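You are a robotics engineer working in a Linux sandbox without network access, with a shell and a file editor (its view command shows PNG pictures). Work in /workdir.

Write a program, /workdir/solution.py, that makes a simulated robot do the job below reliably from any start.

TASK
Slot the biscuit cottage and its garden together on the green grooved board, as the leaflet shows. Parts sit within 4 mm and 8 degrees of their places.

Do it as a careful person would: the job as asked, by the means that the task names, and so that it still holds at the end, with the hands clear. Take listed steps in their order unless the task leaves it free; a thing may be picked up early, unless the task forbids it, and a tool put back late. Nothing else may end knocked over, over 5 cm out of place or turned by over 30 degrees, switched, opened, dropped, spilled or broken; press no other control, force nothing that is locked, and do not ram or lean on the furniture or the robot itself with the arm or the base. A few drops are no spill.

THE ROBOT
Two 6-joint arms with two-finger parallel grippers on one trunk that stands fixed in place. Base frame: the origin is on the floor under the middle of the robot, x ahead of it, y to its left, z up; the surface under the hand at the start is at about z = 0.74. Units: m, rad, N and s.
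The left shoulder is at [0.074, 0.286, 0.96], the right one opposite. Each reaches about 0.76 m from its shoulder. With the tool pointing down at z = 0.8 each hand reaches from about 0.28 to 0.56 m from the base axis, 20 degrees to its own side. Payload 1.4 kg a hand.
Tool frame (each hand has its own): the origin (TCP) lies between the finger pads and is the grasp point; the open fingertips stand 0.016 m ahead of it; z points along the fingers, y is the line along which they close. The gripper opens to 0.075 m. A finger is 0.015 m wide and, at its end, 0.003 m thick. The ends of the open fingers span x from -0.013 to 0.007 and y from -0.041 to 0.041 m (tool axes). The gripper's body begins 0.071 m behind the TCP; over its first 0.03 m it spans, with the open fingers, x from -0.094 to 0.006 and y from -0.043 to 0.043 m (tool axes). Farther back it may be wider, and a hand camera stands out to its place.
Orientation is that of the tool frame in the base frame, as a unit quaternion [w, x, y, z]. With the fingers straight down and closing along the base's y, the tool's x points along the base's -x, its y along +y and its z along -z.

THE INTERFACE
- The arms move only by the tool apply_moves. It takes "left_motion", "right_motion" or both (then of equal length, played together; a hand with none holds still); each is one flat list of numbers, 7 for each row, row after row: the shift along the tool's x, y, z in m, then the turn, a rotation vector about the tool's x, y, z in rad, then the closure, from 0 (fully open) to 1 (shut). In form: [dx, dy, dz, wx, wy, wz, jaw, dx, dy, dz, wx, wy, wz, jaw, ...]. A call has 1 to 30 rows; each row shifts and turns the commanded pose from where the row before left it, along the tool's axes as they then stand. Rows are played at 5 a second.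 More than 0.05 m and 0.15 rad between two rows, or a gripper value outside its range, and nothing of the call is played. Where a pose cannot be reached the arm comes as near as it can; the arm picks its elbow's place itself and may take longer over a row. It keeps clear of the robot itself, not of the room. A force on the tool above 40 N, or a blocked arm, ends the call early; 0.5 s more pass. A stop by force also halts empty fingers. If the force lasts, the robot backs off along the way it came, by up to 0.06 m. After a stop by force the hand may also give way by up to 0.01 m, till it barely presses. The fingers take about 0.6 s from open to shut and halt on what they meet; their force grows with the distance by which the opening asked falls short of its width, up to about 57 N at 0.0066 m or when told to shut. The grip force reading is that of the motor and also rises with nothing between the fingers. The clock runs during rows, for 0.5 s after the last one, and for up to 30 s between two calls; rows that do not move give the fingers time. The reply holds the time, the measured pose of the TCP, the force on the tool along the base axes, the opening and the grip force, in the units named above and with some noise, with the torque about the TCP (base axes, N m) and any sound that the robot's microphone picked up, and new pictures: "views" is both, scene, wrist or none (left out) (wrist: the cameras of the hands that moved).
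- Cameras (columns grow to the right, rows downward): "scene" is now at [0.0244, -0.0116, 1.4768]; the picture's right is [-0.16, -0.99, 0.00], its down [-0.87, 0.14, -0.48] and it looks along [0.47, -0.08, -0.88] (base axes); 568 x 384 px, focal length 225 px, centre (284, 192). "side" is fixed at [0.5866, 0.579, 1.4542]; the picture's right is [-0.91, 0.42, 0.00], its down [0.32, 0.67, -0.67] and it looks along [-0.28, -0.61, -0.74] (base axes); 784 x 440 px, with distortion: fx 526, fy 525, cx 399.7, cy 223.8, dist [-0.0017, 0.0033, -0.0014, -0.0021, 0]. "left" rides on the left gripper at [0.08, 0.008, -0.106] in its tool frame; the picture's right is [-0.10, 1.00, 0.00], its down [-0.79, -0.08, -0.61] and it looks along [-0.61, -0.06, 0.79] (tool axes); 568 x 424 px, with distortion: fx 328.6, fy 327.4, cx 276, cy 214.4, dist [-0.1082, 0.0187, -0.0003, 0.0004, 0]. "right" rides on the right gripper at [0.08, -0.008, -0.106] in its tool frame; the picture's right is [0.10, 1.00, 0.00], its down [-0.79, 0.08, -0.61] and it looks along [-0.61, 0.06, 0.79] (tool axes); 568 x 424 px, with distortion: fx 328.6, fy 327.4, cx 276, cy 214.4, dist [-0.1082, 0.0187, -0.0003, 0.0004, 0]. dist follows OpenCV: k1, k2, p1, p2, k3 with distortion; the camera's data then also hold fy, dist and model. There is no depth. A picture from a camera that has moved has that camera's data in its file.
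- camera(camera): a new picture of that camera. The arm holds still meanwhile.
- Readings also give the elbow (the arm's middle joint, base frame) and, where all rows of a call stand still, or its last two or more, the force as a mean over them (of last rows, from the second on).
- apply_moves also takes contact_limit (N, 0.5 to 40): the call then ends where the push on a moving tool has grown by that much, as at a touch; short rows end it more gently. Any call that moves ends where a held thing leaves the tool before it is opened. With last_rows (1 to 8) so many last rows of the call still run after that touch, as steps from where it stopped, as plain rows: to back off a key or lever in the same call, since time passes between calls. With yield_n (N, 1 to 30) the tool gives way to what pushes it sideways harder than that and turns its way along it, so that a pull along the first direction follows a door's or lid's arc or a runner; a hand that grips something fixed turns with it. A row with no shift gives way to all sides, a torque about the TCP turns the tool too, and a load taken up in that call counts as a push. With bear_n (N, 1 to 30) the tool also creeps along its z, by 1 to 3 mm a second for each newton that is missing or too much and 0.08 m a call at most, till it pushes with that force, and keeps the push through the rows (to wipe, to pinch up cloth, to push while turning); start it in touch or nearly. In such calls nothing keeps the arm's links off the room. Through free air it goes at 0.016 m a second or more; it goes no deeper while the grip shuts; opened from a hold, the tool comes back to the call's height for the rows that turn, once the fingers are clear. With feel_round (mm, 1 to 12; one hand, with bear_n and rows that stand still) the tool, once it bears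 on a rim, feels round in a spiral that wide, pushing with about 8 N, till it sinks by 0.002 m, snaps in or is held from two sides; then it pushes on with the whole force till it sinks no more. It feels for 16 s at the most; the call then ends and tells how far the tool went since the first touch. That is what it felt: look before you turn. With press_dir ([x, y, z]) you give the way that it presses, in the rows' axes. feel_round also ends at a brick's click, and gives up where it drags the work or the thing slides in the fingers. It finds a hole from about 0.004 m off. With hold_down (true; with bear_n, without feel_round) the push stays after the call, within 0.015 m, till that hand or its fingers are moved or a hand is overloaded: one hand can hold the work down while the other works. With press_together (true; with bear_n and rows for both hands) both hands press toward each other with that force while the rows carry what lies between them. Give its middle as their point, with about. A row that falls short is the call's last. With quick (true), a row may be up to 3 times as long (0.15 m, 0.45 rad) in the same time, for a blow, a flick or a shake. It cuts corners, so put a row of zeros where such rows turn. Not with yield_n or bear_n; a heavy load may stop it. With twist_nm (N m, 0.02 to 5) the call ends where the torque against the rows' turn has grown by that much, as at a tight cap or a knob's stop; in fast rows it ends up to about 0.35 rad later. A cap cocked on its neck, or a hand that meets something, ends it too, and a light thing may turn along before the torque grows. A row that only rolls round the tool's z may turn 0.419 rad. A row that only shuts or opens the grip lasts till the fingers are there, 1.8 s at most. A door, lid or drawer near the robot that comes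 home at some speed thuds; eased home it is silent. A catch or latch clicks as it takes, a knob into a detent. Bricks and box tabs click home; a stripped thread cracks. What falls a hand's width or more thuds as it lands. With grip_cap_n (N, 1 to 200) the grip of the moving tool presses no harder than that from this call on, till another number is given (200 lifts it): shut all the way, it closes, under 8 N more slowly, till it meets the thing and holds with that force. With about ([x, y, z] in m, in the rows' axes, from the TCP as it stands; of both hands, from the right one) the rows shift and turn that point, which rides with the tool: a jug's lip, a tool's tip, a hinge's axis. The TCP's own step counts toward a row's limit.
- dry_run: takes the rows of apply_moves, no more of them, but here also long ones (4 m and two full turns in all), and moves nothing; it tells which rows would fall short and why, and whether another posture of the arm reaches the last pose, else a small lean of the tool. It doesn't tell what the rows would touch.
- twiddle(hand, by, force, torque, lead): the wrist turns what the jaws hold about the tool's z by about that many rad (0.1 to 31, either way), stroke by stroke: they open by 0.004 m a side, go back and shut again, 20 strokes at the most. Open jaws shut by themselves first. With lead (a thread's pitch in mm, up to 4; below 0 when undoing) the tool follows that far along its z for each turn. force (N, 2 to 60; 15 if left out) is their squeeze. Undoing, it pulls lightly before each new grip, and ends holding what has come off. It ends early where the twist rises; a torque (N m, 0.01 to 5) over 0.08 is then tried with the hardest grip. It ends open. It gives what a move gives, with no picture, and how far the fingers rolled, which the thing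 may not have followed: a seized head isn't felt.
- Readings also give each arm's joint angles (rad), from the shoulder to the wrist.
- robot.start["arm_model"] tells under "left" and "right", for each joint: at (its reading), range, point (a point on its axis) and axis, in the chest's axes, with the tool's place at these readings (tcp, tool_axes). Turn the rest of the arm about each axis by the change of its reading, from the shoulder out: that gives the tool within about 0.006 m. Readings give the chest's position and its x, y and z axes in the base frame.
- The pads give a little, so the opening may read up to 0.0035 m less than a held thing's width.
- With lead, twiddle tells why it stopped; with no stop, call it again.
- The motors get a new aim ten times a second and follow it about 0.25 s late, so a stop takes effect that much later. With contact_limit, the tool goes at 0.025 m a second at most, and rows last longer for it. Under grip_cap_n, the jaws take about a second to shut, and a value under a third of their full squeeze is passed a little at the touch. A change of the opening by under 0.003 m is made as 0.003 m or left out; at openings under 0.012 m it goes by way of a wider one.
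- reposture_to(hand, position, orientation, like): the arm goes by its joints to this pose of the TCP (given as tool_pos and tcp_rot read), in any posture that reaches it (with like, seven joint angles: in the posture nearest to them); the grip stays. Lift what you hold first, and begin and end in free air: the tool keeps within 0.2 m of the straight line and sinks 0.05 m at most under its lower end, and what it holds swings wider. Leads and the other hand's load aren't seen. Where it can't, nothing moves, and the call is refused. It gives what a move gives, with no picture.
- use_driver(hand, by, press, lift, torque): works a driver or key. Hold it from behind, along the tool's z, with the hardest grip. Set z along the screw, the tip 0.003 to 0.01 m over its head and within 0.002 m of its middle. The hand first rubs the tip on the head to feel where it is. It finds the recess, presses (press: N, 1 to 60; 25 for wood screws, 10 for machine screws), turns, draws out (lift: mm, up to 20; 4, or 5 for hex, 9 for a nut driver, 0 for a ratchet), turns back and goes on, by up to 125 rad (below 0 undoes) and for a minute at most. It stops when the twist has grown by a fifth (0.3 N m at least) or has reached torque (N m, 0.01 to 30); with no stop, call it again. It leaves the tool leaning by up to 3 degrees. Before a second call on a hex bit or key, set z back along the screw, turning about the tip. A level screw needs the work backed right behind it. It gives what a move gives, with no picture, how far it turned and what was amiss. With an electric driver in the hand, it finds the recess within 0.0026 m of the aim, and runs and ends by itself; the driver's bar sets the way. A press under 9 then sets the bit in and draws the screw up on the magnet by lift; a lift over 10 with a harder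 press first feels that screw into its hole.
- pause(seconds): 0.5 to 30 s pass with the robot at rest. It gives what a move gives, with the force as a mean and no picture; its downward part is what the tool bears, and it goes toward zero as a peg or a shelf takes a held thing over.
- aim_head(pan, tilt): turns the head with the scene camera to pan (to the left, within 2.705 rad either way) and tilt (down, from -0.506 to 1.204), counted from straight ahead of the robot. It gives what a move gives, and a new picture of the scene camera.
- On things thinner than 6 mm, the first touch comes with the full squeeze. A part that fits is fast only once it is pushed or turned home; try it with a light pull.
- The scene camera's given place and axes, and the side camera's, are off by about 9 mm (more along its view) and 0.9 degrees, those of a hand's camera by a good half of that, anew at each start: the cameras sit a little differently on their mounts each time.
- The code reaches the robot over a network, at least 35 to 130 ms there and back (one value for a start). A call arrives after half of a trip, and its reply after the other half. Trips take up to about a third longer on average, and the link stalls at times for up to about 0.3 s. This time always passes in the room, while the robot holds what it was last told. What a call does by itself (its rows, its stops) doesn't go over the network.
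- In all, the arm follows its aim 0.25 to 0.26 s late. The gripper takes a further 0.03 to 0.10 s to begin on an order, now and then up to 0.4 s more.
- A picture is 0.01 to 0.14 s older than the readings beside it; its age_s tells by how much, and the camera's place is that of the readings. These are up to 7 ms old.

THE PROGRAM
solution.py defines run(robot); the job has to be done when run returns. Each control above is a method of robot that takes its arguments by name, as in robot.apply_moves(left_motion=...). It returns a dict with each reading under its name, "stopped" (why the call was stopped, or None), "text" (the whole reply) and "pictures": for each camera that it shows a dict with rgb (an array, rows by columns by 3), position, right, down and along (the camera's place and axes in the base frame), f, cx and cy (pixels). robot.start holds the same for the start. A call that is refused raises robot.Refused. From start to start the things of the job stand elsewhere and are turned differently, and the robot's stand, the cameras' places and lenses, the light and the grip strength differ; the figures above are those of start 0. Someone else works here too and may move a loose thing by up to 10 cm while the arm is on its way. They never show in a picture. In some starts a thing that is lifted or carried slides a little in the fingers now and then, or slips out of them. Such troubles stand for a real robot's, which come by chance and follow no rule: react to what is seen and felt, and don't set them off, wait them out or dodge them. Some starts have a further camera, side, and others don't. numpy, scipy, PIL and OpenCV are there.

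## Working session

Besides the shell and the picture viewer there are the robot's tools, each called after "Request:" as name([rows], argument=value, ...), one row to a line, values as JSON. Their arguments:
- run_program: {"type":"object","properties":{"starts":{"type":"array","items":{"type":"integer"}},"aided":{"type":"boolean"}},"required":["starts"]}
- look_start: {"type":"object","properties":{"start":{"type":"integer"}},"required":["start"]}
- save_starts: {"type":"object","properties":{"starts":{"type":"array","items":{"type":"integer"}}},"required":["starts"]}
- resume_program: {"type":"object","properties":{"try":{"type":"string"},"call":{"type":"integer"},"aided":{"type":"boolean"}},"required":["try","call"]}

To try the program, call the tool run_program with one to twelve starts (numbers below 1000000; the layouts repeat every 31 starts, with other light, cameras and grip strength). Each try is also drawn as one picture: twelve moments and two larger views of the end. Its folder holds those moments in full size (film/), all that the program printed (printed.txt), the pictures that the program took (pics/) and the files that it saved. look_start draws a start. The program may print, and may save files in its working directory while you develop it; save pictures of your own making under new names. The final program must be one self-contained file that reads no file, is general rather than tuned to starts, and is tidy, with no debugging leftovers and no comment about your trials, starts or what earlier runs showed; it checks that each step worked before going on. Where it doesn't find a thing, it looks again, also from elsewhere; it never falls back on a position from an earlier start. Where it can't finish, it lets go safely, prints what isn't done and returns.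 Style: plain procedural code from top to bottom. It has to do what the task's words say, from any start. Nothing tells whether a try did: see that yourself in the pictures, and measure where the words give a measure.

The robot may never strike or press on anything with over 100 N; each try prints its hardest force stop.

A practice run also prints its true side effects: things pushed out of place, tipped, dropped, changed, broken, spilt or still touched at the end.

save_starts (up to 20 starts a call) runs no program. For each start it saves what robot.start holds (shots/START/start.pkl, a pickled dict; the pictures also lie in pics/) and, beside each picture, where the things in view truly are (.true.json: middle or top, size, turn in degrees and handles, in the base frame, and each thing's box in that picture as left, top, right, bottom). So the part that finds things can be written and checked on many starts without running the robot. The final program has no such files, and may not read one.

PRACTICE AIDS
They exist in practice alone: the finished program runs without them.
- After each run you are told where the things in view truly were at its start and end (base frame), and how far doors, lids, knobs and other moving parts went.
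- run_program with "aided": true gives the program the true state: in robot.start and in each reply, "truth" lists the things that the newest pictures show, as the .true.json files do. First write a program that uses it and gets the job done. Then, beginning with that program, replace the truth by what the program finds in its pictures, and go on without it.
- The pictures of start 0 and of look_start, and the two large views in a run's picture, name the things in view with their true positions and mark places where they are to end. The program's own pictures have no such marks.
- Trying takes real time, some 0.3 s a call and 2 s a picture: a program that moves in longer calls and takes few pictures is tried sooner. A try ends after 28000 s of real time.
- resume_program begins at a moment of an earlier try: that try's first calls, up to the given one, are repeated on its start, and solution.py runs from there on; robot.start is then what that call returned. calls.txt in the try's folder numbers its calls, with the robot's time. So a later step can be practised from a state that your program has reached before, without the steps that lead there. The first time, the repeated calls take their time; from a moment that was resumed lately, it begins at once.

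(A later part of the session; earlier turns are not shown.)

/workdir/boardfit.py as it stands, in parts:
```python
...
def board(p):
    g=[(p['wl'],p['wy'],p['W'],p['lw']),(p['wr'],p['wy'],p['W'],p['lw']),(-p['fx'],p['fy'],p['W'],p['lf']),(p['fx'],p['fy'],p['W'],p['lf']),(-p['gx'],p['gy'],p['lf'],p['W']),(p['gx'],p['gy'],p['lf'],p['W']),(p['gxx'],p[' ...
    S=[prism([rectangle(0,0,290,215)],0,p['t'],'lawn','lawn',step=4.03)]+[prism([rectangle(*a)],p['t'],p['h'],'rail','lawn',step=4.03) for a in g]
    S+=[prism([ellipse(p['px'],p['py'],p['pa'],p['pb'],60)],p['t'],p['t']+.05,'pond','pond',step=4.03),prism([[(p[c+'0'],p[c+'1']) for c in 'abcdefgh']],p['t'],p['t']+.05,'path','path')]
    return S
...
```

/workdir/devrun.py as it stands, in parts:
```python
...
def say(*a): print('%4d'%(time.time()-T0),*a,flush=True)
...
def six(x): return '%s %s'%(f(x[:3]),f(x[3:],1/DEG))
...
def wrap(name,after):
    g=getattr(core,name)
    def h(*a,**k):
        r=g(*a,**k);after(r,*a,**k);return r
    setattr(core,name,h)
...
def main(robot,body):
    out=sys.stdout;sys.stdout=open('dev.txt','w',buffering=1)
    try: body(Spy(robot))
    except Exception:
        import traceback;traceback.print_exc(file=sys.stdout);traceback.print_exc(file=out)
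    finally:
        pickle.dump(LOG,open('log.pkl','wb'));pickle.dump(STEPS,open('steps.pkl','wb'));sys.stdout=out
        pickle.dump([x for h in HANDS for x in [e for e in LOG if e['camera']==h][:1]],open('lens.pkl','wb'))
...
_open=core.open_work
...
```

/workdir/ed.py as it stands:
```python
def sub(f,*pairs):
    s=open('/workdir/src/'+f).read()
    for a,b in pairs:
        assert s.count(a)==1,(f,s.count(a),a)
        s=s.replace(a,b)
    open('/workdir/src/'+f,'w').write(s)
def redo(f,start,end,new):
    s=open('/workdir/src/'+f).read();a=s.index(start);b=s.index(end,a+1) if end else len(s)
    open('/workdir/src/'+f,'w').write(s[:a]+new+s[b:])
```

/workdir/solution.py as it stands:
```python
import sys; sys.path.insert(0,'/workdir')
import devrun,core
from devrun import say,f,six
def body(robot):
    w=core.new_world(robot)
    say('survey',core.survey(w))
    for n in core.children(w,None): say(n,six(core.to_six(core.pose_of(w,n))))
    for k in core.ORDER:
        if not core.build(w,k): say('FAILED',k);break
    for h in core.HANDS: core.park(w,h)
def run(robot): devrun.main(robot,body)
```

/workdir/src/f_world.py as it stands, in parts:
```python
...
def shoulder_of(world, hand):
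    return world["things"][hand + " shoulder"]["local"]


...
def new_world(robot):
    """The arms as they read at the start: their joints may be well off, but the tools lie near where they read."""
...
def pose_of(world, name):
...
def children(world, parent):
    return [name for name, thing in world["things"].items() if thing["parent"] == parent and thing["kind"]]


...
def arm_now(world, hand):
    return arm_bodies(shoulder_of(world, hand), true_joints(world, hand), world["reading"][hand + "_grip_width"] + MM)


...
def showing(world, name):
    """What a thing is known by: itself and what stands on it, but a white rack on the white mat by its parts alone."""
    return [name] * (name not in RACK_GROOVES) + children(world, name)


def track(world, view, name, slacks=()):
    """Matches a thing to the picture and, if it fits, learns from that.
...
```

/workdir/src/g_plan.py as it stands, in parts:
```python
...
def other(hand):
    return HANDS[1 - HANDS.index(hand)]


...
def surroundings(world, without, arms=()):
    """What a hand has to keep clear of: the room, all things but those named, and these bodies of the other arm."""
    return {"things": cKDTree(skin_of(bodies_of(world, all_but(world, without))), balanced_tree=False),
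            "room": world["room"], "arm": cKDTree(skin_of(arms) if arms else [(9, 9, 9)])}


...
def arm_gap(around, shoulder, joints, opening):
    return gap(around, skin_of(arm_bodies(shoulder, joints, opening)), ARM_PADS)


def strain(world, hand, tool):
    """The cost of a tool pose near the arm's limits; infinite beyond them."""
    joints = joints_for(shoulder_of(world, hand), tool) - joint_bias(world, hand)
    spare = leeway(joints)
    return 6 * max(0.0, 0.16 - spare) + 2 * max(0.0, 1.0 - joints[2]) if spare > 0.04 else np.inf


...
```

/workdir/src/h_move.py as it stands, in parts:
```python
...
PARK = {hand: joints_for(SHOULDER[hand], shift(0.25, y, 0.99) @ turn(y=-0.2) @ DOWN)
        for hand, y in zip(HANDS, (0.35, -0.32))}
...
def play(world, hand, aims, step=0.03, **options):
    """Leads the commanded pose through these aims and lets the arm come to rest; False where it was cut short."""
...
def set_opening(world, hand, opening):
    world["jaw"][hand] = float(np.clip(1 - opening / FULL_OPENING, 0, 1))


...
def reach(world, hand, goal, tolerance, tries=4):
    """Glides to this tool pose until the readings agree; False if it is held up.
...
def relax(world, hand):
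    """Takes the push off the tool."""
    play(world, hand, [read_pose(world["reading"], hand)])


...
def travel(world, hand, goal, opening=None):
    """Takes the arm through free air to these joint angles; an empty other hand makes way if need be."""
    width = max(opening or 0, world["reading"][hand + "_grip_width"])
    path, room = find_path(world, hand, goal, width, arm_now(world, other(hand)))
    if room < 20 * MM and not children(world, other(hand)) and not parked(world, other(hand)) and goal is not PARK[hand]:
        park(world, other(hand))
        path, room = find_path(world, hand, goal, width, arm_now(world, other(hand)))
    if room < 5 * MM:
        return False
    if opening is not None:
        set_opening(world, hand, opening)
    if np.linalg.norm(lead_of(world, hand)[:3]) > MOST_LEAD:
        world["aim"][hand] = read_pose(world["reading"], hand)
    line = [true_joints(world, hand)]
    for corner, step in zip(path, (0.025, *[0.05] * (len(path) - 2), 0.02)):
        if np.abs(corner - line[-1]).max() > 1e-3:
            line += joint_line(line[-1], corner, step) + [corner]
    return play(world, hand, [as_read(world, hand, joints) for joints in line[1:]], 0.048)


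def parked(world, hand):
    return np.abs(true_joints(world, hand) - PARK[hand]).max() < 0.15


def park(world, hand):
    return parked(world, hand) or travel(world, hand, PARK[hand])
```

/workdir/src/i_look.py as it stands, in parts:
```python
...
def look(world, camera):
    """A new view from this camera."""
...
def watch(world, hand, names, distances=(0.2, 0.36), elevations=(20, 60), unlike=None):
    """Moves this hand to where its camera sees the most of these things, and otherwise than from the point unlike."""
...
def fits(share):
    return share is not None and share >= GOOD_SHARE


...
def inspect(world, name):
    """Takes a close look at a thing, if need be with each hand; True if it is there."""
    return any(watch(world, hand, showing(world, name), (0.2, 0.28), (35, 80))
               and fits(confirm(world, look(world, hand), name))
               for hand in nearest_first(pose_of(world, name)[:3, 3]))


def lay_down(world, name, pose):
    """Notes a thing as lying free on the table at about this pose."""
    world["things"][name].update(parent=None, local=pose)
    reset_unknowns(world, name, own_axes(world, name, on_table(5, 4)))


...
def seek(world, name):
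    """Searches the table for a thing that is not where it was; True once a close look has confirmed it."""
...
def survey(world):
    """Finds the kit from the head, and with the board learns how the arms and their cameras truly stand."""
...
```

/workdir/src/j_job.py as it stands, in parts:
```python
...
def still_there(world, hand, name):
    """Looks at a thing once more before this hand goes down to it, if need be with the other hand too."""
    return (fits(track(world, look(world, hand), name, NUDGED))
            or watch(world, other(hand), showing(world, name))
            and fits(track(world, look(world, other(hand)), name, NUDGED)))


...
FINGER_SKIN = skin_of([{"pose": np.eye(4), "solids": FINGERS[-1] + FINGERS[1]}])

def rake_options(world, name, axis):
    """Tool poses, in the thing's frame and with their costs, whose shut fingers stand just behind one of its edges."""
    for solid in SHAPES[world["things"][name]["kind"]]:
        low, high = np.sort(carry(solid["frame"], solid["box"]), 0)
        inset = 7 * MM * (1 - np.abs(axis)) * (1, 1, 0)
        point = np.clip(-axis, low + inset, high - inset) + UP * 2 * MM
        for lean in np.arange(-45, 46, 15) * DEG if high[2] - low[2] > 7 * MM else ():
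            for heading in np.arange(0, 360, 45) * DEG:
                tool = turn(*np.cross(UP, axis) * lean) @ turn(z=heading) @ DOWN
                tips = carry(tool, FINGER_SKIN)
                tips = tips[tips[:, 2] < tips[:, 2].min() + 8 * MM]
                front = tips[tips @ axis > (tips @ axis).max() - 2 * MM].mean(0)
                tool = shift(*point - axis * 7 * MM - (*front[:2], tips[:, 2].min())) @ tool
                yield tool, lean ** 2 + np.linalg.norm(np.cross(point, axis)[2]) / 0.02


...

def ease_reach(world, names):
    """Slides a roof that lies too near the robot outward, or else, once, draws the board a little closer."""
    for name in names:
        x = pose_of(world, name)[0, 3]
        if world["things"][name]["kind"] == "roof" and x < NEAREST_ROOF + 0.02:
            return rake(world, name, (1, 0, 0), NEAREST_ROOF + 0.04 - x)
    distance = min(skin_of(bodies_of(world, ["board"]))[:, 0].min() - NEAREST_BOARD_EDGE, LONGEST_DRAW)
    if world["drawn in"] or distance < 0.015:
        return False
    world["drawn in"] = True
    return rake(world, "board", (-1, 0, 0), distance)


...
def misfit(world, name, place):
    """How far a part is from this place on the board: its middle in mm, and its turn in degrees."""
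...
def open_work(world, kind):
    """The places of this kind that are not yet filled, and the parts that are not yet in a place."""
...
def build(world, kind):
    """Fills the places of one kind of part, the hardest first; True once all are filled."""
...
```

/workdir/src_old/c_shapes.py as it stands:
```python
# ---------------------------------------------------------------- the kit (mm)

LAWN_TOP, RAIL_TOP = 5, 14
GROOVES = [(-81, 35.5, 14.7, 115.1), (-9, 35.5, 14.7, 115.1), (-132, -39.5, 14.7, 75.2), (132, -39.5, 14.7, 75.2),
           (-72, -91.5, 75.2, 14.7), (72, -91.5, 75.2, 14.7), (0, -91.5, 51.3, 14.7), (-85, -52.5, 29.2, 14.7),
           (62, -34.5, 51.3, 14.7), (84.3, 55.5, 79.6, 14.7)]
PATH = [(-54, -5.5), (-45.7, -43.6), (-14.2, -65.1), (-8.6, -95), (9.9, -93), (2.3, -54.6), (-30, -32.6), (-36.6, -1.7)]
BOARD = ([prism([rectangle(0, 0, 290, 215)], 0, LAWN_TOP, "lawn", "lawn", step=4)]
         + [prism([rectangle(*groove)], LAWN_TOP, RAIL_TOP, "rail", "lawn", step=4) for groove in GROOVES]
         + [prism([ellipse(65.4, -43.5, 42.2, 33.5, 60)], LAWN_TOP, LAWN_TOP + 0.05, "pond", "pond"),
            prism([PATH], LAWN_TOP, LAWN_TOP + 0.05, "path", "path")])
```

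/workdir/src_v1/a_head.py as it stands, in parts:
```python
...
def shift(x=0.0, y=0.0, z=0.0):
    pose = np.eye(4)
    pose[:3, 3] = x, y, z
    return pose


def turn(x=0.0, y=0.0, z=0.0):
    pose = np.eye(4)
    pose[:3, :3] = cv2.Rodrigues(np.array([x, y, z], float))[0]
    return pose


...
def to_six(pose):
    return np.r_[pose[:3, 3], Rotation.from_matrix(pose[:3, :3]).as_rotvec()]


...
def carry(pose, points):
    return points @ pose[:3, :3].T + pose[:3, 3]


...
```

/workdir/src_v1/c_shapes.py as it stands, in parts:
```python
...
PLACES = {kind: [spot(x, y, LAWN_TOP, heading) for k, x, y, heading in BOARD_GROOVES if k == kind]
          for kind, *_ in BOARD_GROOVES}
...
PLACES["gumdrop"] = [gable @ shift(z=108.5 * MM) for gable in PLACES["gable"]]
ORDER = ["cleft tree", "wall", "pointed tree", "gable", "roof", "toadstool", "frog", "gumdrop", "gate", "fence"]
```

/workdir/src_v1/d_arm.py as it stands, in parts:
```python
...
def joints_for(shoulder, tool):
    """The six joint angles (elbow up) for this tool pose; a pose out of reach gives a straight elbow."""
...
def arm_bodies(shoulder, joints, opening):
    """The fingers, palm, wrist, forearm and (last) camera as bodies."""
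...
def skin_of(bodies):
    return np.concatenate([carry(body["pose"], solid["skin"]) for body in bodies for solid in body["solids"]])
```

```bash
cd /workdir && export OMP_NUM_THREADS=1; python - <<'E'
from ed import sub,redo
sub('h_move.py',('''    if room < 20 * MM and not children(world, other(hand)) and not parked(world, other(hand)) and goal is not PARK[hand]:
''','''    apart = cKDTree(skin_of(arm_now(world, other(hand)))).query(skin_of(arm_bodies(shoulder_of(world, hand), goal, width)))
    crowded = (room < 20 * MM or apart[0].min() < 60 * MM) and goal is not PARK[hand]
    if crowded and not children(world, other(hand)) and not parked(world, other(hand)):
'''))
redo('j_job.py','def rake_options(','def ease_reach(','''def rake_options(name, axis):
    """Where in a thing's frame the fingertips can slide it along this axis: in a roof's two holes, or behind
    a rail of the board. Each option is a tool pose, the fingers' opening and a cost."""
    for lean in np.arange(-30, 31, 15) * DEG:
        for heading in (0, 90, 180, 270):
            tool = turn(*np.cross(UP, axis) * lean) @ turn(z=heading * DEG) @ DOWN
            tips = carry(tool, FINGER_SKIN)
            tips = tips[tips[:, 2] < tips[:, 2].min() + (9 if name == "board" else 1) * MM]
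            front = np.r_[tips[tips @ axis > (tips @ axis).max() - 2 * MM].mean(0)[:2], tips[:, 2].min()]
            if name == "board":
                for rail in SHAPES["board"][1:1 + len(BOARD_GROOVES)]:
                    low, high = np.sort(carry(rail["frame"], rail["box"]), 0)
                    inset = 7 * MM * (1 - np.abs(axis)) * (1, 1, 0)
                    point = np.clip(-axis, low + inset, high - inset) + 2.5 * MM * UP - 6 * MM * axis
                    yield shift(*point - front) @ tool, 2 * MM, lean ** 2 + abs(np.cross(point, axis)[2]) / 0.02
            elif abs(tool[0, 1]) > 0.99:
                yield shift(*3 * MM * UP - front) @ tool, 66 * MM, lean ** 2


def rake(world, name, toward, distance):
    """Slides a thing along the table with the fingertips, on whichever of its axes points most nearly this way."""
    pose, options = pose_of(world, name), []
    axis = max((sign * axis for sign in (-1, 1) for axis in np.eye(3)[:2]), key=lambda axis: pose[:3, :3] @ axis @ toward)
    with_it, without_it = surroundings(world, []), surroundings(world, [name, *children(world, name)])
    arounds = with_it, with_it if name == "board" else without_it, without_it
    for tool, opening, cost in rake_options(name, axis):
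        for hand in HANDS:
            poses = [pose @ step @ tool for step in (shift(z=0.03), np.eye(4), shift(*axis * distance))]
            options.append((cost + max(strain(world, hand, each) for each in poses), hand, tool, opening, poses))
    for cost, hand, tool, opening, poses in sorted(options, key=lambda option: option[0]):
        shoulder = shoulder_of(world, hand)
        if (cost < np.inf and all(arm_gap(around, shoulder, joints_for(shoulder, each), opening) > least * MM
                                  for around, each, least in zip(arounds, poses, (8, 1.5, 5)))
                and travel(world, hand, joints_for(shoulder, poses[0]), opening)):
            break
    else:
        return False
    if not still_there(world, hand, name):
        return seek(world, name)
    pose, moved = pose_of(world, name), 0.0
    way, slack = pose[:3, :3] @ axis, 6 * MM if name == "board" else 3 * MM
    if reach(world, hand, pose @ shift(z=0.014) @ tool, 1.5 * MM) and reach(world, hand, pose @ tool, 1.2 * MM, 2):
        for _ in range(2):
            play(world, hand, [shift(*way * (distance - moved)) @ world["aim"][hand]], 4 * MM)
            moved = (pose_of(world, hand) - pose @ tool)[:3, 3] @ way - slack
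    relax(world, hand)
    lay_down(world, name, shift(*way * moved) @ pose)
    reach(world, hand, shift(*0.03 * UP - 3 * MM * way) @ pose_of(world, hand), 5 * MM, 2)
    return still_there(world, hand, name) or seek(world, name)


''')
E
(timeout 500 python fake.py 21 > v/f21.txt 2>&1 &) ; timeout 500 python fake.py 18 > v/f18.txt 2>&1; sleep 5; grep -hE "RAKE|raked|BUILT|False|Error|line [0-9]+|LIMIT" v/f21.txt v/f18.txt | cut -c1-160 | head -70; grep TAKE v/f18.txt | tail -8
```

```text
BUILT cleft tree True
BUILT wall True
BUILT pointed tree True
  17   travel right False [ 0.25 -0.32  0.99] lead [0. 0. 0.] [-0. -0.  0.] call 149
BUILT gable True
  19 RAKE roof 2 [213. 204. 740.] [  0.   0. -86.] 77.0 call 190
  20  raked True roof 2 [289.8 209.4 740. ] [  0.   0. -86.]
BUILT roof True
BUILT toadstool True
BUILT frog True
  30   travel left False [ 0.209 -0.065  0.886] lead [-0. -0. -0.] [-0. -0.  0.] call 261
  31   travel left False [ 0.209 -0.065  0.886] lead [-0. -0. -0.] [-0. -0.  0.] call 268
  31   travel left False [ 0.209 -0.065  0.886] lead [-0. -0. -0.] [-0. -0.  0.] call 268
  39 RAKE board [379. -68. 740.] [ -0.  -0. -95.] 24.3 call 279
  39  raked True board [354.8 -65.9 740. ] [ -0.  -0. -95.]
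BUILT gumdrop False
  47   travel left False [0.25 0.35 0.99] lead [-0. -0. -0.] [ 0. -0.  0.] call 298
  47   travel left False [0.25 0.35 0.99] lead [-0. -0. -0.] [ 0. -0.  0.] call 298
  47   travel left False [0.25 0.35 0.99] lead [-0. -0. -0.] [ 0. -0.  0.] call 298
BUILT gate True
  68   travel left False [0.25 0.35 0.99] lead [ 0.  0. -0.] [0. 0. 0.] call 357
  73   travel left False [0.25 0.35 0.99] lead [-0.  0. -0.] [0. 0. 0.] call 378
  73   travel left False [0.25 0.35 0.99] lead [-0.  0. -0.] [0. 0. 0.] call 378
BUILT fence True
BUILT cleft tree True
BUILT wall True
  12 RAKE board [521.  39. 740.] [0. 0. 4.] 42.0 call 101
  12  raked True board [479.1  36.1 740. ] [0. 0. 4.]
BUILT pointed tree True
BUILT gable True
BUILT roof True
BUILT toadstool True
BUILT frog True
BUILT gumdrop True
BUILT gate True
BUILT fence False
  24 TAKE toadstool 6 right edge-42 at [-0. -4. 29.] tilt 0 cost 1.4 to board [-85. -52.] call 252
  25 TAKE frog 7 right edge-42 at [-0. -4. 42.] tilt 0 cost 1.8 to board [ 62. -34.] call 273
  27 TAKE gumdrop 1 right edge-28 at [-8.  0. 19.] tilt 0 cost 0.2 to board [-45.  70.] call 293
  28 TAKE gumdrop 2 right edge-28 at [-8.  0. 19.] tilt 0 cost 2.1 to board [-45.   1.] call 313
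  30 TAKE gate 5 right edge-21 at [-0. -2. 33.] tilt 0 cost 0.5 to board [  0. -92.] call 332
  44 TAKE fence 4 right face+0 at [ 0.  0. 30.] tilt 0 cost 5.7 to board [-72. -92.] call 350
  56 TAKE fence 3 right face-42 at [ 0.  0. 30.] tilt 0 cost 0.6 to board [-132.  -40.] call 371
  65 TAKE fence 2 right face-28 at [ 0.  0. 30.] tilt 0 cost 0.6 to board [ 72. -92.] call 390
```

```bash
cd /workdir && export OMP_NUM_THREADS=1; cat > src/k_run.py <<'E'


def review(world):
    """Looks the work over from both sides, and searches for any part that is plainly no longer where it was set."""
    shares = {name: [] for name in children(world, "board")}
    for hand in HANDS:
        if watch(world, hand, showing(world, "board"), (0.22, 0.3), (40, 70)):
            view = look(world, hand)
            if fits(track(world, view, "board", NUDGED)):
                for name, seen in shares.items():
                    seen += [share for share in [track(world, view, name, UNSETTLED)] if share is not None]
        park(world, hand)
    for name, seen in shares.items():
        if world["things"][name]["kind"] not in COVERED and not fits(max(seen, default=None)):
            inspect(world, name) or seek(world, name)


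def clear_hands(world):
    """Puts down on the table whatever a hand still holds, and draws both hands back."""
    for hand in HANDS:
        for name in children(world, hand):
            for y in sorted(np.arange(-0.3, 0.31, 0.05), key=lambda y: abs(y - pose_of(world, hand)[1, 3])):
                part = pose_of(world, name)
                goal = shift(*np.array((0.27, y, TABLE_Z + 2 * MM)) - part[:3, 3]) @ pose_of(world, hand)
                if strain(world, hand, goal) < np.inf and travel(world, hand, joints_for(shoulder_of(world, hand), goal)):
                    break
            world["things"][name].update(parent=None, local=pose_of(world, name))
            set_opening(world, hand, FULL_OPENING)
            play(world, hand, [])
    for hand in HANDS:
        park(world, hand)


def run(robot):
    world = new_world(robot)
    if not survey(world):
        print("Not done: the board or some of the kit was not found.")
    elif all(build(world, kind) for kind in ORDER):
        review(world)
        for kind in ORDER:
            if kind not in COVERED:
                build(world, kind)
    clear_hands(world)
    for kind in ORDER:
        if open_work(world, kind)[0]:
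            print(f"Not done: {len(open_work(world, kind)[0])} x {kind} not in place.")
E
python - <<'E'
from ed import sub
sub('c_shapes.py',('ORDER = [','COVERED = ("cleft tree", "wall", "gable")\nORDER = ['))
E
cat > sol_dev.py <<'E'
import sys; sys.path.insert(0,'/workdir')
import devrun,core
def run(robot): devrun.main(robot,core.run)
E
cat >> devrun.py <<'E'
def _survey(r,w):
    say('survey',r)
    for n in children(w,None): say('  ',n,six(to_six(pose_of(w,n))))
wrap('survey',_survey)
wrap('build',lambda r,w,k:r or say('FAILED',k))
_review=core.review
def review_(w): say('REVIEW call',w['robot'].n);_review(w)
core.review=review_
def _end(r,w):
    say('END t',w['reading']['t'],'cpu',round(time.process_time()),'open',{k:len(_open(w,k)[0]) for k in ORDER if _open(w,k)[0]})
    say('  worst',max((min(core.misfit(w,n,q) for q in PLACES[t['kind']]),n) for n,t in w['things'].items() if t['kind'] in PLACES))
wrap('clear_hands',_end)
E
cp sol_dev.py solution.py; python -c "import devrun"
```

```text
(no output)
```

Request:
run_program(starts=[0,21,12,2,9,11], aided=true)

```text
start 0: the program ran to its end; ended at 1875 s after 950 calls; force stops 0; side effects: none; picture: runs/019_start0/film.png
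truly, at the start (base frame, m): grooved board middle [0.317, 0.005, 0.747], turned 93.0 degrees; wall biscuit middle [0.442, 0.273, 0.778], turned -90.0 degrees; wall biscuit middle [0.4, 0.273, 0.778], turned -90.0 degrees; gable biscuit middle [0.526, 0.273, 0.807], turned -90.0 degrees; gable biscuit middle [0.484, 0.273, 0.807], turned -90.0 degrees; cleft tree biscuit middle [0.461, -0.335, 0.784], turned -102.0 degrees; pointed tree biscuit middle [0.524, -0.254, 0.793], turned -102.0 degrees; frog biscuit middle [0.48, -0.245, 0.775], turned -102.0 degrees; toadstool biscuit middle [0.417, -0.326, 0.772], turned -102.0 degrees; fence biscuit middle [0.373, -0.317, 0.767], turned -102.0 degrees; fence biscuit middle [0.392, -0.227, 0.767], turned -102.0 degrees; fence biscuit middle [0.329, -0.307, 0.767], turned -102.0 degrees; fence biscuit middle [0.348, -0.217, 0.767], turned -102.0 degrees; gate biscuit middle [0.436, -0.236, 0.771], turned -102.0 degrees; roof biscuit middle [0.319, 0.285, 0.744], turned -89.0 degrees; roof biscuit middle [0.225, 0.267, 0.744], turned -84.0 degrees
truly, at the end (base frame, m): grooved board middle [0.318, 0.004, 0.747], turned 93.0 degrees; wall biscuit middle [0.284, -0.006, 0.775], turned 3.0 degrees; wall biscuit middle [0.288, -0.078, 0.775], turned 3.0 degrees; gable biscuit middle [0.321, -0.04, 0.804], turned 93.0 degrees; gable biscuit middle [0.251, -0.043, 0.804], turned -87.0 degrees; cleft tree biscuit middle [0.259, 0.083, 0.781], turned 93.0 degrees; pointed tree biscuit middle [0.26, 0.083, 0.79], turned 3.0 degrees; frog biscuit middle [0.349, 0.068, 0.772], turned 93.0 degrees; toadstool biscuit middle [0.376, -0.078, 0.769], turned -87.0 degrees; fence biscuit middle [0.28, -0.182, 0.744], turned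 -173.0 degrees; fence biscuit middle [0.351, 0.139, 0.764], turned -176.0 degrees; fence biscuit middle [0.406, 0.081, 0.764], turned -86.0 degrees; fence biscuit middle [0.279, -0.208, 0.749], turned -173.0 degrees; gate biscuit middle [0.41, 0.009, 0.768], turned -87.0 degrees; roof biscuit middle [0.287, -0.08, 0.825], turned -177.0 degrees; roof biscuit middle [0.284, -0.004, 0.824], turned -177.0 degrees

start 21: the program ran to its end; ended at 1203 s after 551 calls; force stops 0; side effects: cot gable2 broken; picture: runs/019_start21/film.png
truly, at the start (base frame, m): grooved board middle [0.379, -0.068, 0.747], turned -95.0 degrees; wall biscuit middle [0.439, 0.207, 0.778], turned -89.0 degrees; wall biscuit middle [0.397, 0.207, 0.778], turned -89.0 degrees; gable biscuit middle [0.523, 0.209, 0.807], turned -89.0 degrees; gable biscuit middle [0.481, 0.208, 0.807], turned -89.0 degrees; cleft tree biscuit middle [0.385, -0.386, 0.784], turned -93.0 degrees; pointed tree biscuit middle [0.434, -0.297, 0.793], turned -93.0 degrees; frog biscuit middle [0.389, -0.295, 0.775], turned -93.0 degrees; toadstool biscuit middle [0.34, -0.384, 0.772], turned -93.0 degrees; fence biscuit middle [0.295, -0.382, 0.767], turned -93.0 degrees; fence biscuit middle [0.299, -0.29, 0.767], turned -93.0 degrees; fence biscuit middle [0.25, -0.38, 0.767], turned -93.0 degrees; fence biscuit middle [0.254, -0.288, 0.767], turned -93.0 degrees; gate biscuit middle [0.344, -0.292, 0.771], turned -93.0 degrees; roof biscuit middle [0.308, 0.2, 0.744], turned -87.0 degrees; roof biscuit middle [0.213, 0.204, 0.744], turned -86.0 degrees
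truly, at the end (base frame, m): grooved board middle [0.381, -0.069, 0.747], turned -95.0 degrees; wall biscuit middle [0.423, 0.009, 0.775], turned 175.0 degrees; wall biscuit middle [0.415, -0.068, 0.775], turned 175.0 degrees; gable biscuit middle [0.53, 0.21, 0.807], turned -87.0 degrees; gable biscuit middle [0.259, 0.198, 0.799], turned -84.0 degrees; cleft tree biscuit middle [0.429, -0.155, 0.781], turned 86.0 degrees; pointed tree biscuit middle [0.429, -0.154, 0.79], turned -4.0 degrees; frog biscuit middle [0.389, -0.294, 0.775], turned -93.0 degrees; toadstool biscuit middle [0.34, -0.384, 0.772], turned -93.0 degrees; fence biscuit middle [0.295, -0.382, 0.767], turned -93.0 degrees; fence biscuit middle [0.299, -0.29, 0.767], turned -93.0 degrees; fence biscuit middle [0.25, -0.38, 0.767], turned -93.0 degrees; fence biscuit middle [0.254, -0.288, 0.767], turned -93.0 degrees; gate biscuit middle [0.344, -0.292, 0.771], turned -93.0 degrees; roof biscuit middle [0.308, 0.2, 0.744], turned -87.0 degrees; roof biscuit middle [0.213, 0.204, 0.744], turned -86.0 degrees

start 12: the program ran to its end; ended at 265 s after 82 calls; force stops 0; side effects: none; picture: runs/019_start12/film.png
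truly, at the start (base frame, m): grooved board middle [0.383, -0.037, 0.747], turned -169.0 degrees; wall biscuit middle [0.478, 0.223, 0.778], turned -89.0 degrees; wall biscuit middle [0.436, 0.222, 0.778], turned -89.0 degrees; gable biscuit middle [0.562, 0.224, 0.807], turned -89.0 degrees; gable biscuit middle [0.52, 0.223, 0.807], turned -89.0 degrees; cleft tree biscuit middle [0.492, -0.357, 0.784], turned -85.0 degrees; pointed tree biscuit middle [0.529, -0.261, 0.793], turned -85.0 degrees; frog biscuit middle [0.484, -0.265, 0.775], turned -85.0 degrees; toadstool biscuit middle [0.448, -0.361, 0.772], turned -85.0 degrees; fence biscuit middle [0.403, -0.365, 0.767], turned -85.0 degrees; fence biscuit middle [0.394, -0.273, 0.767], turned -85.0 degrees; fence biscuit middle [0.358, -0.369, 0.767], turned -85.0 degrees; fence biscuit middle [0.35, -0.277, 0.767], turned -85.0 degrees; gate biscuit middle [0.439, -0.269, 0.771], turned -85.0 degrees; roof biscuit middle [0.359, 0.231, 0.744], turned -82.0 degrees; roof biscuit middle [0.256, 0.208, 0.744], turned -82.0 degrees
truly, at the end (base frame, m): grooved board middle [0.377, -0.1, 0.747], turned -168.0 degrees; wall biscuit middle [0.478, 0.223, 0.778], turned -89.0 degrees; wall biscuit middle [0.436, 0.222, 0.778], turned -89.0 degrees; gable biscuit middle [0.562, 0.224, 0.807], turned -89.0 degrees; gable biscuit middle [0.52, 0.223, 0.807], turned -89.0 degrees; cleft tree biscuit middle [0.492, -0.357, 0.784], turned -85.0 degrees; pointed tree biscuit middle [0.529, -0.261, 0.793], turned -85.0 degrees; frog biscuit middle [0.484, -0.265, 0.775], turned -85.0 degrees; toadstool biscuit middle [0.448, -0.361, 0.772], turned -85.0 degrees; fence biscuit middle [0.403, -0.365, 0.767],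 turned -85.0 degrees; fence biscuit middle [0.394, -0.273, 0.767], turned -85.0 degrees; fence biscuit middle [0.358, -0.369, 0.767], turned -85.0 degrees; fence biscuit middle [0.35, -0.277, 0.767], turned -85.0 degrees; gate biscuit middle [0.439, -0.269, 0.771], turned -85.0 degrees; roof biscuit middle [0.359, 0.231, 0.744], turned -82.0 degrees; roof biscuit middle [0.256, 0.208, 0.744], turned -82.0 degrees

start 2: the program ran to its end; ended at 1307 s after 617 calls; force stops 0; side effects: none; picture: runs/019_start2/film.png
truly, at the start (base frame, m): grooved board middle [0.424, -0.014, 0.747], turned -94.0 degrees; wall biscuit middle [0.487, 0.223, 0.778], turned -89.0 degrees; wall biscuit middle [0.445, 0.223, 0.778], turned -89.0 degrees; gable biscuit middle [0.571, 0.225, 0.807], turned -89.0 degrees; gable biscuit middle [0.529, 0.224, 0.807], turned -89.0 degrees; cleft tree biscuit middle [0.515, -0.322, 0.784], turned -89.0 degrees; pointed tree biscuit middle [0.558, -0.229, 0.793], turned -89.0 degrees; frog biscuit middle [0.513, -0.23, 0.775], turned -89.0 degrees; toadstool biscuit middle [0.47, -0.323, 0.772], turned -89.0 degrees; fence biscuit middle [0.425, -0.324, 0.767], turned -89.0 degrees; fence biscuit middle [0.423, -0.232, 0.767], turned -89.0 degrees; fence biscuit middle [0.38, -0.325, 0.767], turned -89.0 degrees; fence biscuit middle [0.378, -0.233, 0.767], turned -89.0 degrees; gate biscuit middle [0.468, -0.231, 0.771], turned -89.0 degrees; roof biscuit middle [0.366, 0.224, 0.744], turned -100.0 degrees; roof biscuit middle [0.252, 0.252, 0.744], turned -93.0 degrees
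truly, at the end (base frame, m): grooved board middle [0.424, -0.016, 0.747], turned -94.0 degrees; wall biscuit middle [0.465, 0.062, 0.775], turned 176.0 degrees; wall biscuit middle [0.46, -0.01, 0.775], turned 177.0 degrees; gable biscuit middle [0.428, 0.028, 0.804], turned -94.0 degrees; gable biscuit middle [0.498, 0.024, 0.804], turned -94.0 degrees; cleft tree biscuit middle [0.473, -0.101, 0.781], turned 87.0 degrees; pointed tree biscuit middle [0.474, -0.102, 0.79], turned -4.0 degrees; frog biscuit middle [0.385, -0.075, 0.772], turned 86.0 degrees; toadstool biscuit middle [0.377, 0.073, 0.769], turned -94.0 degrees; fence biscuit middle [0.337, 0.062, 0.764], turned -94.0 degrees; fence biscuit middle [0.392, 0.118, 0.764], turned 176.0 degrees; fence biscuit middle [0.376, -0.145, 0.764], turned 176.0 degrees; fence biscuit middle [0.328, -0.082, 0.764], turned -94.0 degrees; gate biscuit middle [0.333, -0.01, 0.768], turned 86.0 degrees; roof biscuit middle [0.466, 0.064, 0.825], turned 177.0 degrees; roof biscuit middle [0.461, -0.012, 0.825], turned 177.0 degrees

start 9: the program ran to its end; ended at 1041 s after 511 calls; force stops 0; side effects: none; picture: runs/019_start9/film.png
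truly, at the start (base frame, m): grooved board middle [0.454, 0.017, 0.747], turned 7.0 degrees; wall biscuit middle [0.543, 0.256, 0.778], turned -100.0 degrees; wall biscuit middle [0.502, 0.264, 0.778], turned -100.0 degrees; gable biscuit middle [0.626, 0.241, 0.807], turned -100.0 degrees; gable biscuit middle [0.585, 0.248, 0.807], turned -100.0 degrees; cleft tree biscuit middle [0.57, -0.34, 0.784], turned -77.0 degrees; pointed tree biscuit middle [0.594, -0.24, 0.793], turned -77.0 degrees; frog biscuit middle [0.55, -0.25, 0.775], turned -77.0 degrees; toadstool biscuit middle [0.526, -0.349, 0.772], turned -77.0 degrees; fence biscuit middle [0.482, -0.359, 0.767], turned -77.0 degrees; fence biscuit middle [0.462, -0.269, 0.767], turned -77.0 degrees; fence biscuit middle [0.438, -0.369, 0.767], turned -77.0 degrees; fence biscuit middle [0.418, -0.279, 0.767], turned -77.0 degrees; gate biscuit middle [0.506, -0.26, 0.771], turned -77.0 degrees; roof biscuit middle [0.421, 0.218, 0.744], turned -95.0 degrees; roof biscuit middle [0.318, 0.258, 0.744], turned -77.0 degrees
truly, at the end (base frame, m): grooved board middle [0.483, 0.017, 0.747], turned 7.0 degrees; wall biscuit middle [0.472, 0.051, 0.775], turned -83.0 degrees; wall biscuit middle [0.4, 0.042, 0.775], turned -83.0 degrees; gable biscuit middle [0.431, 0.081, 0.804], turned -173.0 degrees; gable biscuit middle [0.44, 0.011, 0.804], turned -173.0 degrees; cleft tree biscuit middle [0.558, 0.081, 0.781], turned 7.0 degrees; pointed tree biscuit middle [0.559, 0.081, 0.79], turned -83.0 degrees; frog biscuit middle [0.549, -0.25, 0.775], turned -77.0 degrees; toadstool biscuit middle [0.525, -0.35, 0.772], turned -77.0 degrees; fence biscuit middle [0.481, -0.359, 0.767], turned -77.0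 degrees; fence biscuit middle [0.461, -0.27, 0.767], turned -77.0 degrees; fence biscuit middle [0.438, -0.369, 0.767], turned -77.0 degrees; fence biscuit middle [0.417, -0.28, 0.767], turned -77.0 degrees; gate biscuit middle [0.505, -0.26, 0.771], turned -77.0 degrees; roof biscuit middle [0.473, 0.05, 0.824], turned -83.0 degrees; roof biscuit middle [0.292, 0.053, 0.744], turned 94.0 degrees

start 11: the program ran to its end; ended at 758 s after 359 calls; force stops 0; side effects: cot gable1 broken; cot gable1 is still touched; picture: runs/019_start11/film.png
truly, at the start (base frame, m): grooved board middle [0.507, -0.049, 0.747], turned -96.0 degrees; wall biscuit middle [0.547, 0.207, 0.778], turned -84.0 degrees; wall biscuit middle [0.505, 0.203, 0.778], turned -84.0 degrees; gable biscuit middle [0.63, 0.216, 0.807], turned -84.0 degrees; gable biscuit middle [0.588, 0.212, 0.807], turned -84.0 degrees; cleft tree biscuit middle [0.538, -0.384, 0.784], turned -90.0 degrees; pointed tree biscuit middle [0.583, -0.292, 0.793], turned -90.0 degrees; frog biscuit middle [0.538, -0.292, 0.775], turned -90.0 degrees; toadstool biscuit middle [0.493, -0.384, 0.772], turned -90.0 degrees; fence biscuit middle [0.448, -0.383, 0.767], turned -90.0 degrees; fence biscuit middle [0.448, -0.291, 0.767], turned -90.0 degrees; fence biscuit middle [0.403, -0.383, 0.767], turned -90.0 degrees; fence biscuit middle [0.403, -0.291, 0.767], turned -90.0 degrees; gate biscuit middle [0.493, -0.292, 0.771], turned -90.0 degrees; roof biscuit middle [0.419, 0.197, 0.744], turned -75.0 degrees; roof biscuit middle [0.312, 0.12, 0.744], turned -78.0 degrees
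truly, at the end (base frame, m): grooved board middle [0.467, -0.045, 0.747], turned -96.0 degrees; wall biscuit middle [0.511, 0.03, 0.775], turned 174.0 degrees; wall biscuit middle [0.503, -0.04, 0.775], turned -6.0 degrees; gable biscuit middle [0.62, 0.215, 0.831], turned -77.0 degrees; gable biscuit middle [0.542, -0.009, 0.804], turned -96.0 degrees; cleft tree biscuit middle [0.513, -0.132, 0.781], turned 84.0 degrees; pointed tree biscuit middle [0.512, -0.131, 0.79], turned -6.0 degrees; frog biscuit middle [0.539, -0.292, 0.775], turned -90.0 degrees; toadstool biscuit middle [0.494, -0.384, 0.772], turned -90.0 degrees; fence biscuit middle [0.449, -0.384, 0.767], turned -90.0 degrees; fence biscuit middle [0.449, -0.292, 0.767], turned -90.0 degrees; fence biscuit middle [0.404, -0.383, 0.767], turned -90.0 degrees; fence biscuit middle [0.404, -0.292, 0.767], turned -90.0 degrees; gate biscuit middle [0.494, -0.292, 0.771], turned -90.0 degrees; roof biscuit middle [0.419, 0.197, 0.744], turned -75.0 degrees; roof biscuit middle [0.312, 0.12, 0.744], turned -78.0 degrees
Traceback (most recent call last):
  File "/workdir/devrun.py", line 39, in main
    try: body(Spy(robot))
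         ~~~~^^^^^^^^^^^^
  File "/workdir/src/k_run.py", line 38, in run
    elif all(build(world, kind) for kind in ORDER):
         ~~~^^^^^^^^^^^^^^^^^^^^^^^^^^^^^^^^^^^^^^
  File "/workdir/src/k_run.py", line 38, in <genexpr>
    elif all(build(world, kind) for kind in ORDER):
             ~~~~~^^^^^^^^^^^^^
  File "/workdir/devrun.py", line 23, in h
    r=g(*a,**k);after(r,*a,**k);return r
  File "/workdir/src/j_job.py", line 315, in build
    if not (take(world, plan) and deliver(world, plan)):
                                  ~~~~~~~^^^^^^^^^^^^^
  File "/workdir/src/j_job.py", line 199, in deliver
    if seat and set_in(world, hand, grip, name, seat):
                ~~~~~~^^^^^^^^^^^^^^^^^^^^^^^^^^^^^^^
  File "/workdir/devrun.py", line 23, in h
    r=g(*a,**k);after(r,*a,**k);return r
  File "/workdir/src/j_job.py", line 166, in set_in
    part_seen, group_seen = look_at_held(world, cameras, name, group)
                            ~~~~~~~~~~~~^^^^^^^^^^^^^^^^^^^^^^^^^^^^^
  File "/workdir/src/j_job.py", line 135, in look_at_held
    group_seen |= fits(track(world, view, group, NUDGED))
                       ~~~~~^^^^^^^^^^^^^^^^^^^^^^^^^^^^
  File "/workdir/devrun.py", line 31, in track_
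    b=inv(pose_of(w,v['camera']))@pose_of(w,name);l=w['things'][name]['local'].copy();r=_track(w,v,name,*a,**k)
                                                                                        ~~~~~~^^^^^^^^^^^^^^^^^
  File "/workdir/src/f_world.py", line 173, in track
    result = fit(view, movers, others, frame, known + slack)
  File "/workdir/src/e_vision.py", line 140, in fit
    edges = visible_edges(view, movers, others)
  File "/workdir/src/e_vision.py", line 56, in visible_edges
    points = np.concatenate([carry(pose, solid["points"]) for pose, solid in solids])
ValueError: need at least one array to concatenate
```

```bash
cd /workdir; grep -v "reach True\|travel.*True" runs/019_start12/dev.txt | cut -c1-150 | sed -n '8,75p'
```

```text
  22    pic 0 scene roof 1 0.73 rel 3.8 own [-1.7  2.1  0. ] [-0.  -0.  -1.5] 
  23    sight roof 2 [(0.91, 249.0, 204.0), (0.72, 252.0, 204.0)]
  23    pic 0 scene roof 2 0.74 rel 3.4 own [-1.   2.1  0. ] [-0.  -0.  -1.5] 
  23    sight gumdrop 1 [(0.91, 276.0, -305.0), (0.74, 540.0, 407.0)]
  23    pic 0 scene gumdrop 1 None rel 0.0 own [0. 0. 0.] [0. 0. 0.] 
  24    sight gumdrop 2 [(0.74, 540.0, 407.0), (0.56, 267.0, 437.0)]
  24    pic 0 scene gumdrop 2 None rel 0.0 own [0. 0. 0.] [0. 0. 0.] 
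  37    pic 1 left  board 0.76 rel 7.1 own [-0.6  0.1 -0. ] [ 0.  -0.   0.1] 
  40    pic 2 left  board 0.83 rel 4.8 own [-0.4 -0.1 -0. ] [ 0.  -0.  -0.1] 
  43    pic 3 left  board 0.84 rel 3.5 own [ 0.  -0.3  0. ] [ 0.  -0.  -0.1] 
  48    pic 4 left  board 0.83 rel 6.0 own [-0.3 -0.1  0. ] [ 0.  -0.  -0.1] 
  51    pic 5 left  board 0.08 rel 0.0 own [0. 0. 0.] [0. 0. 0.] 
  51 SEEK board [378. -40. 740.] call 14
  60    sight board [(0.95, 372.0, -102.0), (0.86, 363.0, -122.0)]
  60    pic 6 scene board 0.56 rel 0.3 own [-0.2  0.2 -0. ] [ 0.  -0.  -0.2] 
  64   watch right True dist 226.0
  66    pic 7 right board 0.85 rel 17.0 own [ 0.  -0.6  0. ] [ 0. -0. -0.] 
  66  sought True board [ 372. -102.  740.]
  77    pic 8 right board 0.85 rel 2.5 own [0.1 0.2 0. ] [-0. -0. -0.] 
  82    pic 9 right board 0.76 rel 2.7 own [-1.  -0.2 -0. ] [ 0.  -0.   0.2] 
  85    pic 10 right board 0.79 rel 1.6 own [-0.  -0.1 -0. ] [-0. -0. -0.] 
  89    pic 11 right board 0.82 rel 2.0 own [-0.  0.  0.] [ 0. -0.  0.] 
  92    pic 12 right board 0.83 rel 2.8 own [-0.  -0.2 -0. ] [ 0. -0. -0.] 
  99   watch left True dist 233.0
 101    pic 13 left  house rack 0.69 rel 7.9 own [-0.1  0.1 -0. ] [ 0.   0.  -0.3] 
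 104   watch right True dist 214.0
 106    pic 14 right garden rack 0.87 rel 3.8 own [ 0.1 -0.6 -0. ] [ 0.  -0.  -0.1] 
 111   watch left True dist 215.0
 112    pic 15 left  roof 1 0.96 rel 2.5 own [0.5 0.1 0. ] [ 0.  -0.  -1.5] 
 116   watch left True dist 211.0
 117    pic 16 left  roof 2 0.85 rel 4.9 own [ 1.4  0.3 -0. ] [-0.  0. -1.] 
 122   watch right True dist 220.0
 123    pic 17 right gumdrop 1 0.56 rel 0.7 own [-0.6  0.5  0. ] [-0.   0.   5.8] 
 125   watch left False dist 442.0
 125   watch right False dist 834.0
 125 SEEK gumdrop 2 [540. 407. 740.] call 41
 132    sight gumdrop 2 [(0.75, 543.0, 410.0), (0.56, 270.0, 440.0)]
 132    pic 18 scene gumdrop 2 None rel 0.0 own [0. 0. 0.] [0. 0. 0.] 
 133   watch left False dist 528.0
 134   watch right False dist 899.0
 134    pic 18 scene gumdrop 2 None rel 0.0 own [0. 0. 0.] [0. 0. 0.] 
 138   watch left True dist 232.0
 139    pic 19 left  gumdrop 2 0.02 rel 0.0 own [0. 0. 0.] [0. 0. 0.] 
 144   travel right False [ 0.253 -0.325  0.992] lead [-0.8  1.5 -0.3] [-0.2  0.   0.4] call 47
 148   watch right True dist 261.0
 149    pic 20 right gumdrop 2 0.17 rel 0.0 own [0. 0. 0.] [0. 0. 0.] 
 154    sight gumdrop 2 [(0.81, 540.0, 380.0), (0.65, 588.0, 356.0)]
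 154    pic 21 left  gumdrop 2 0.32 rel 0.0 own [0. 0. 0.] [0. 0. 0.] 
 161   watch left True dist 278.0
 162    pic 22 left  gumdrop 2 0.28 rel 0.0 own [0. 0. 0.] [0. 0. 0.] 
 162   watch right False dist 403.0
 163    pic 21 left  gumdrop 2 0.22 rel 0.0 own [0. 0. 0.] [0. 0. 0.] 
 164   watch left False dist 277.0
 164   watch right False dist 439.0
 173    sight gumdrop 2 [(0.56, 510.0, 392.0), (0.53, 498.0, 467.0)]
 173    pic 23 left  gumdrop 2 0.0 rel 0.0 own [0. 0. 0.] [0. 0. 0.] 
 182   watch left True dist 286.0
 183    pic 24 left  gumdrop 2 0.28 rel 0.0 own [0. 0. 0.] [0. 0. 0.] 
 184   watch right False dist 382.0
 184    pic 23 left  gumdrop 2 0.0 rel 0.0 own [0. 0. 0.] [0. 0. 0.] 
 185   watch left False dist 345.0
 186   watch right False dist 406.0
 191    sight gumdrop 2 [(0.57, 518.0, 399.0), (0.55, 428.0, 447.0)]
 191    pic 25 left  gumdrop 2 0.08 rel 0.0 own [0. 0. 0.] [0. 0. 0.] 
 193   watch left False dist 368.0
 193   watch right False dist 391.0
 193    pic 25 left  gumdrop 2 0.12 rel 0.0 own [0. 0. 0.] [0. 0. 0.] 
 206   watch left True dist 285.0
```

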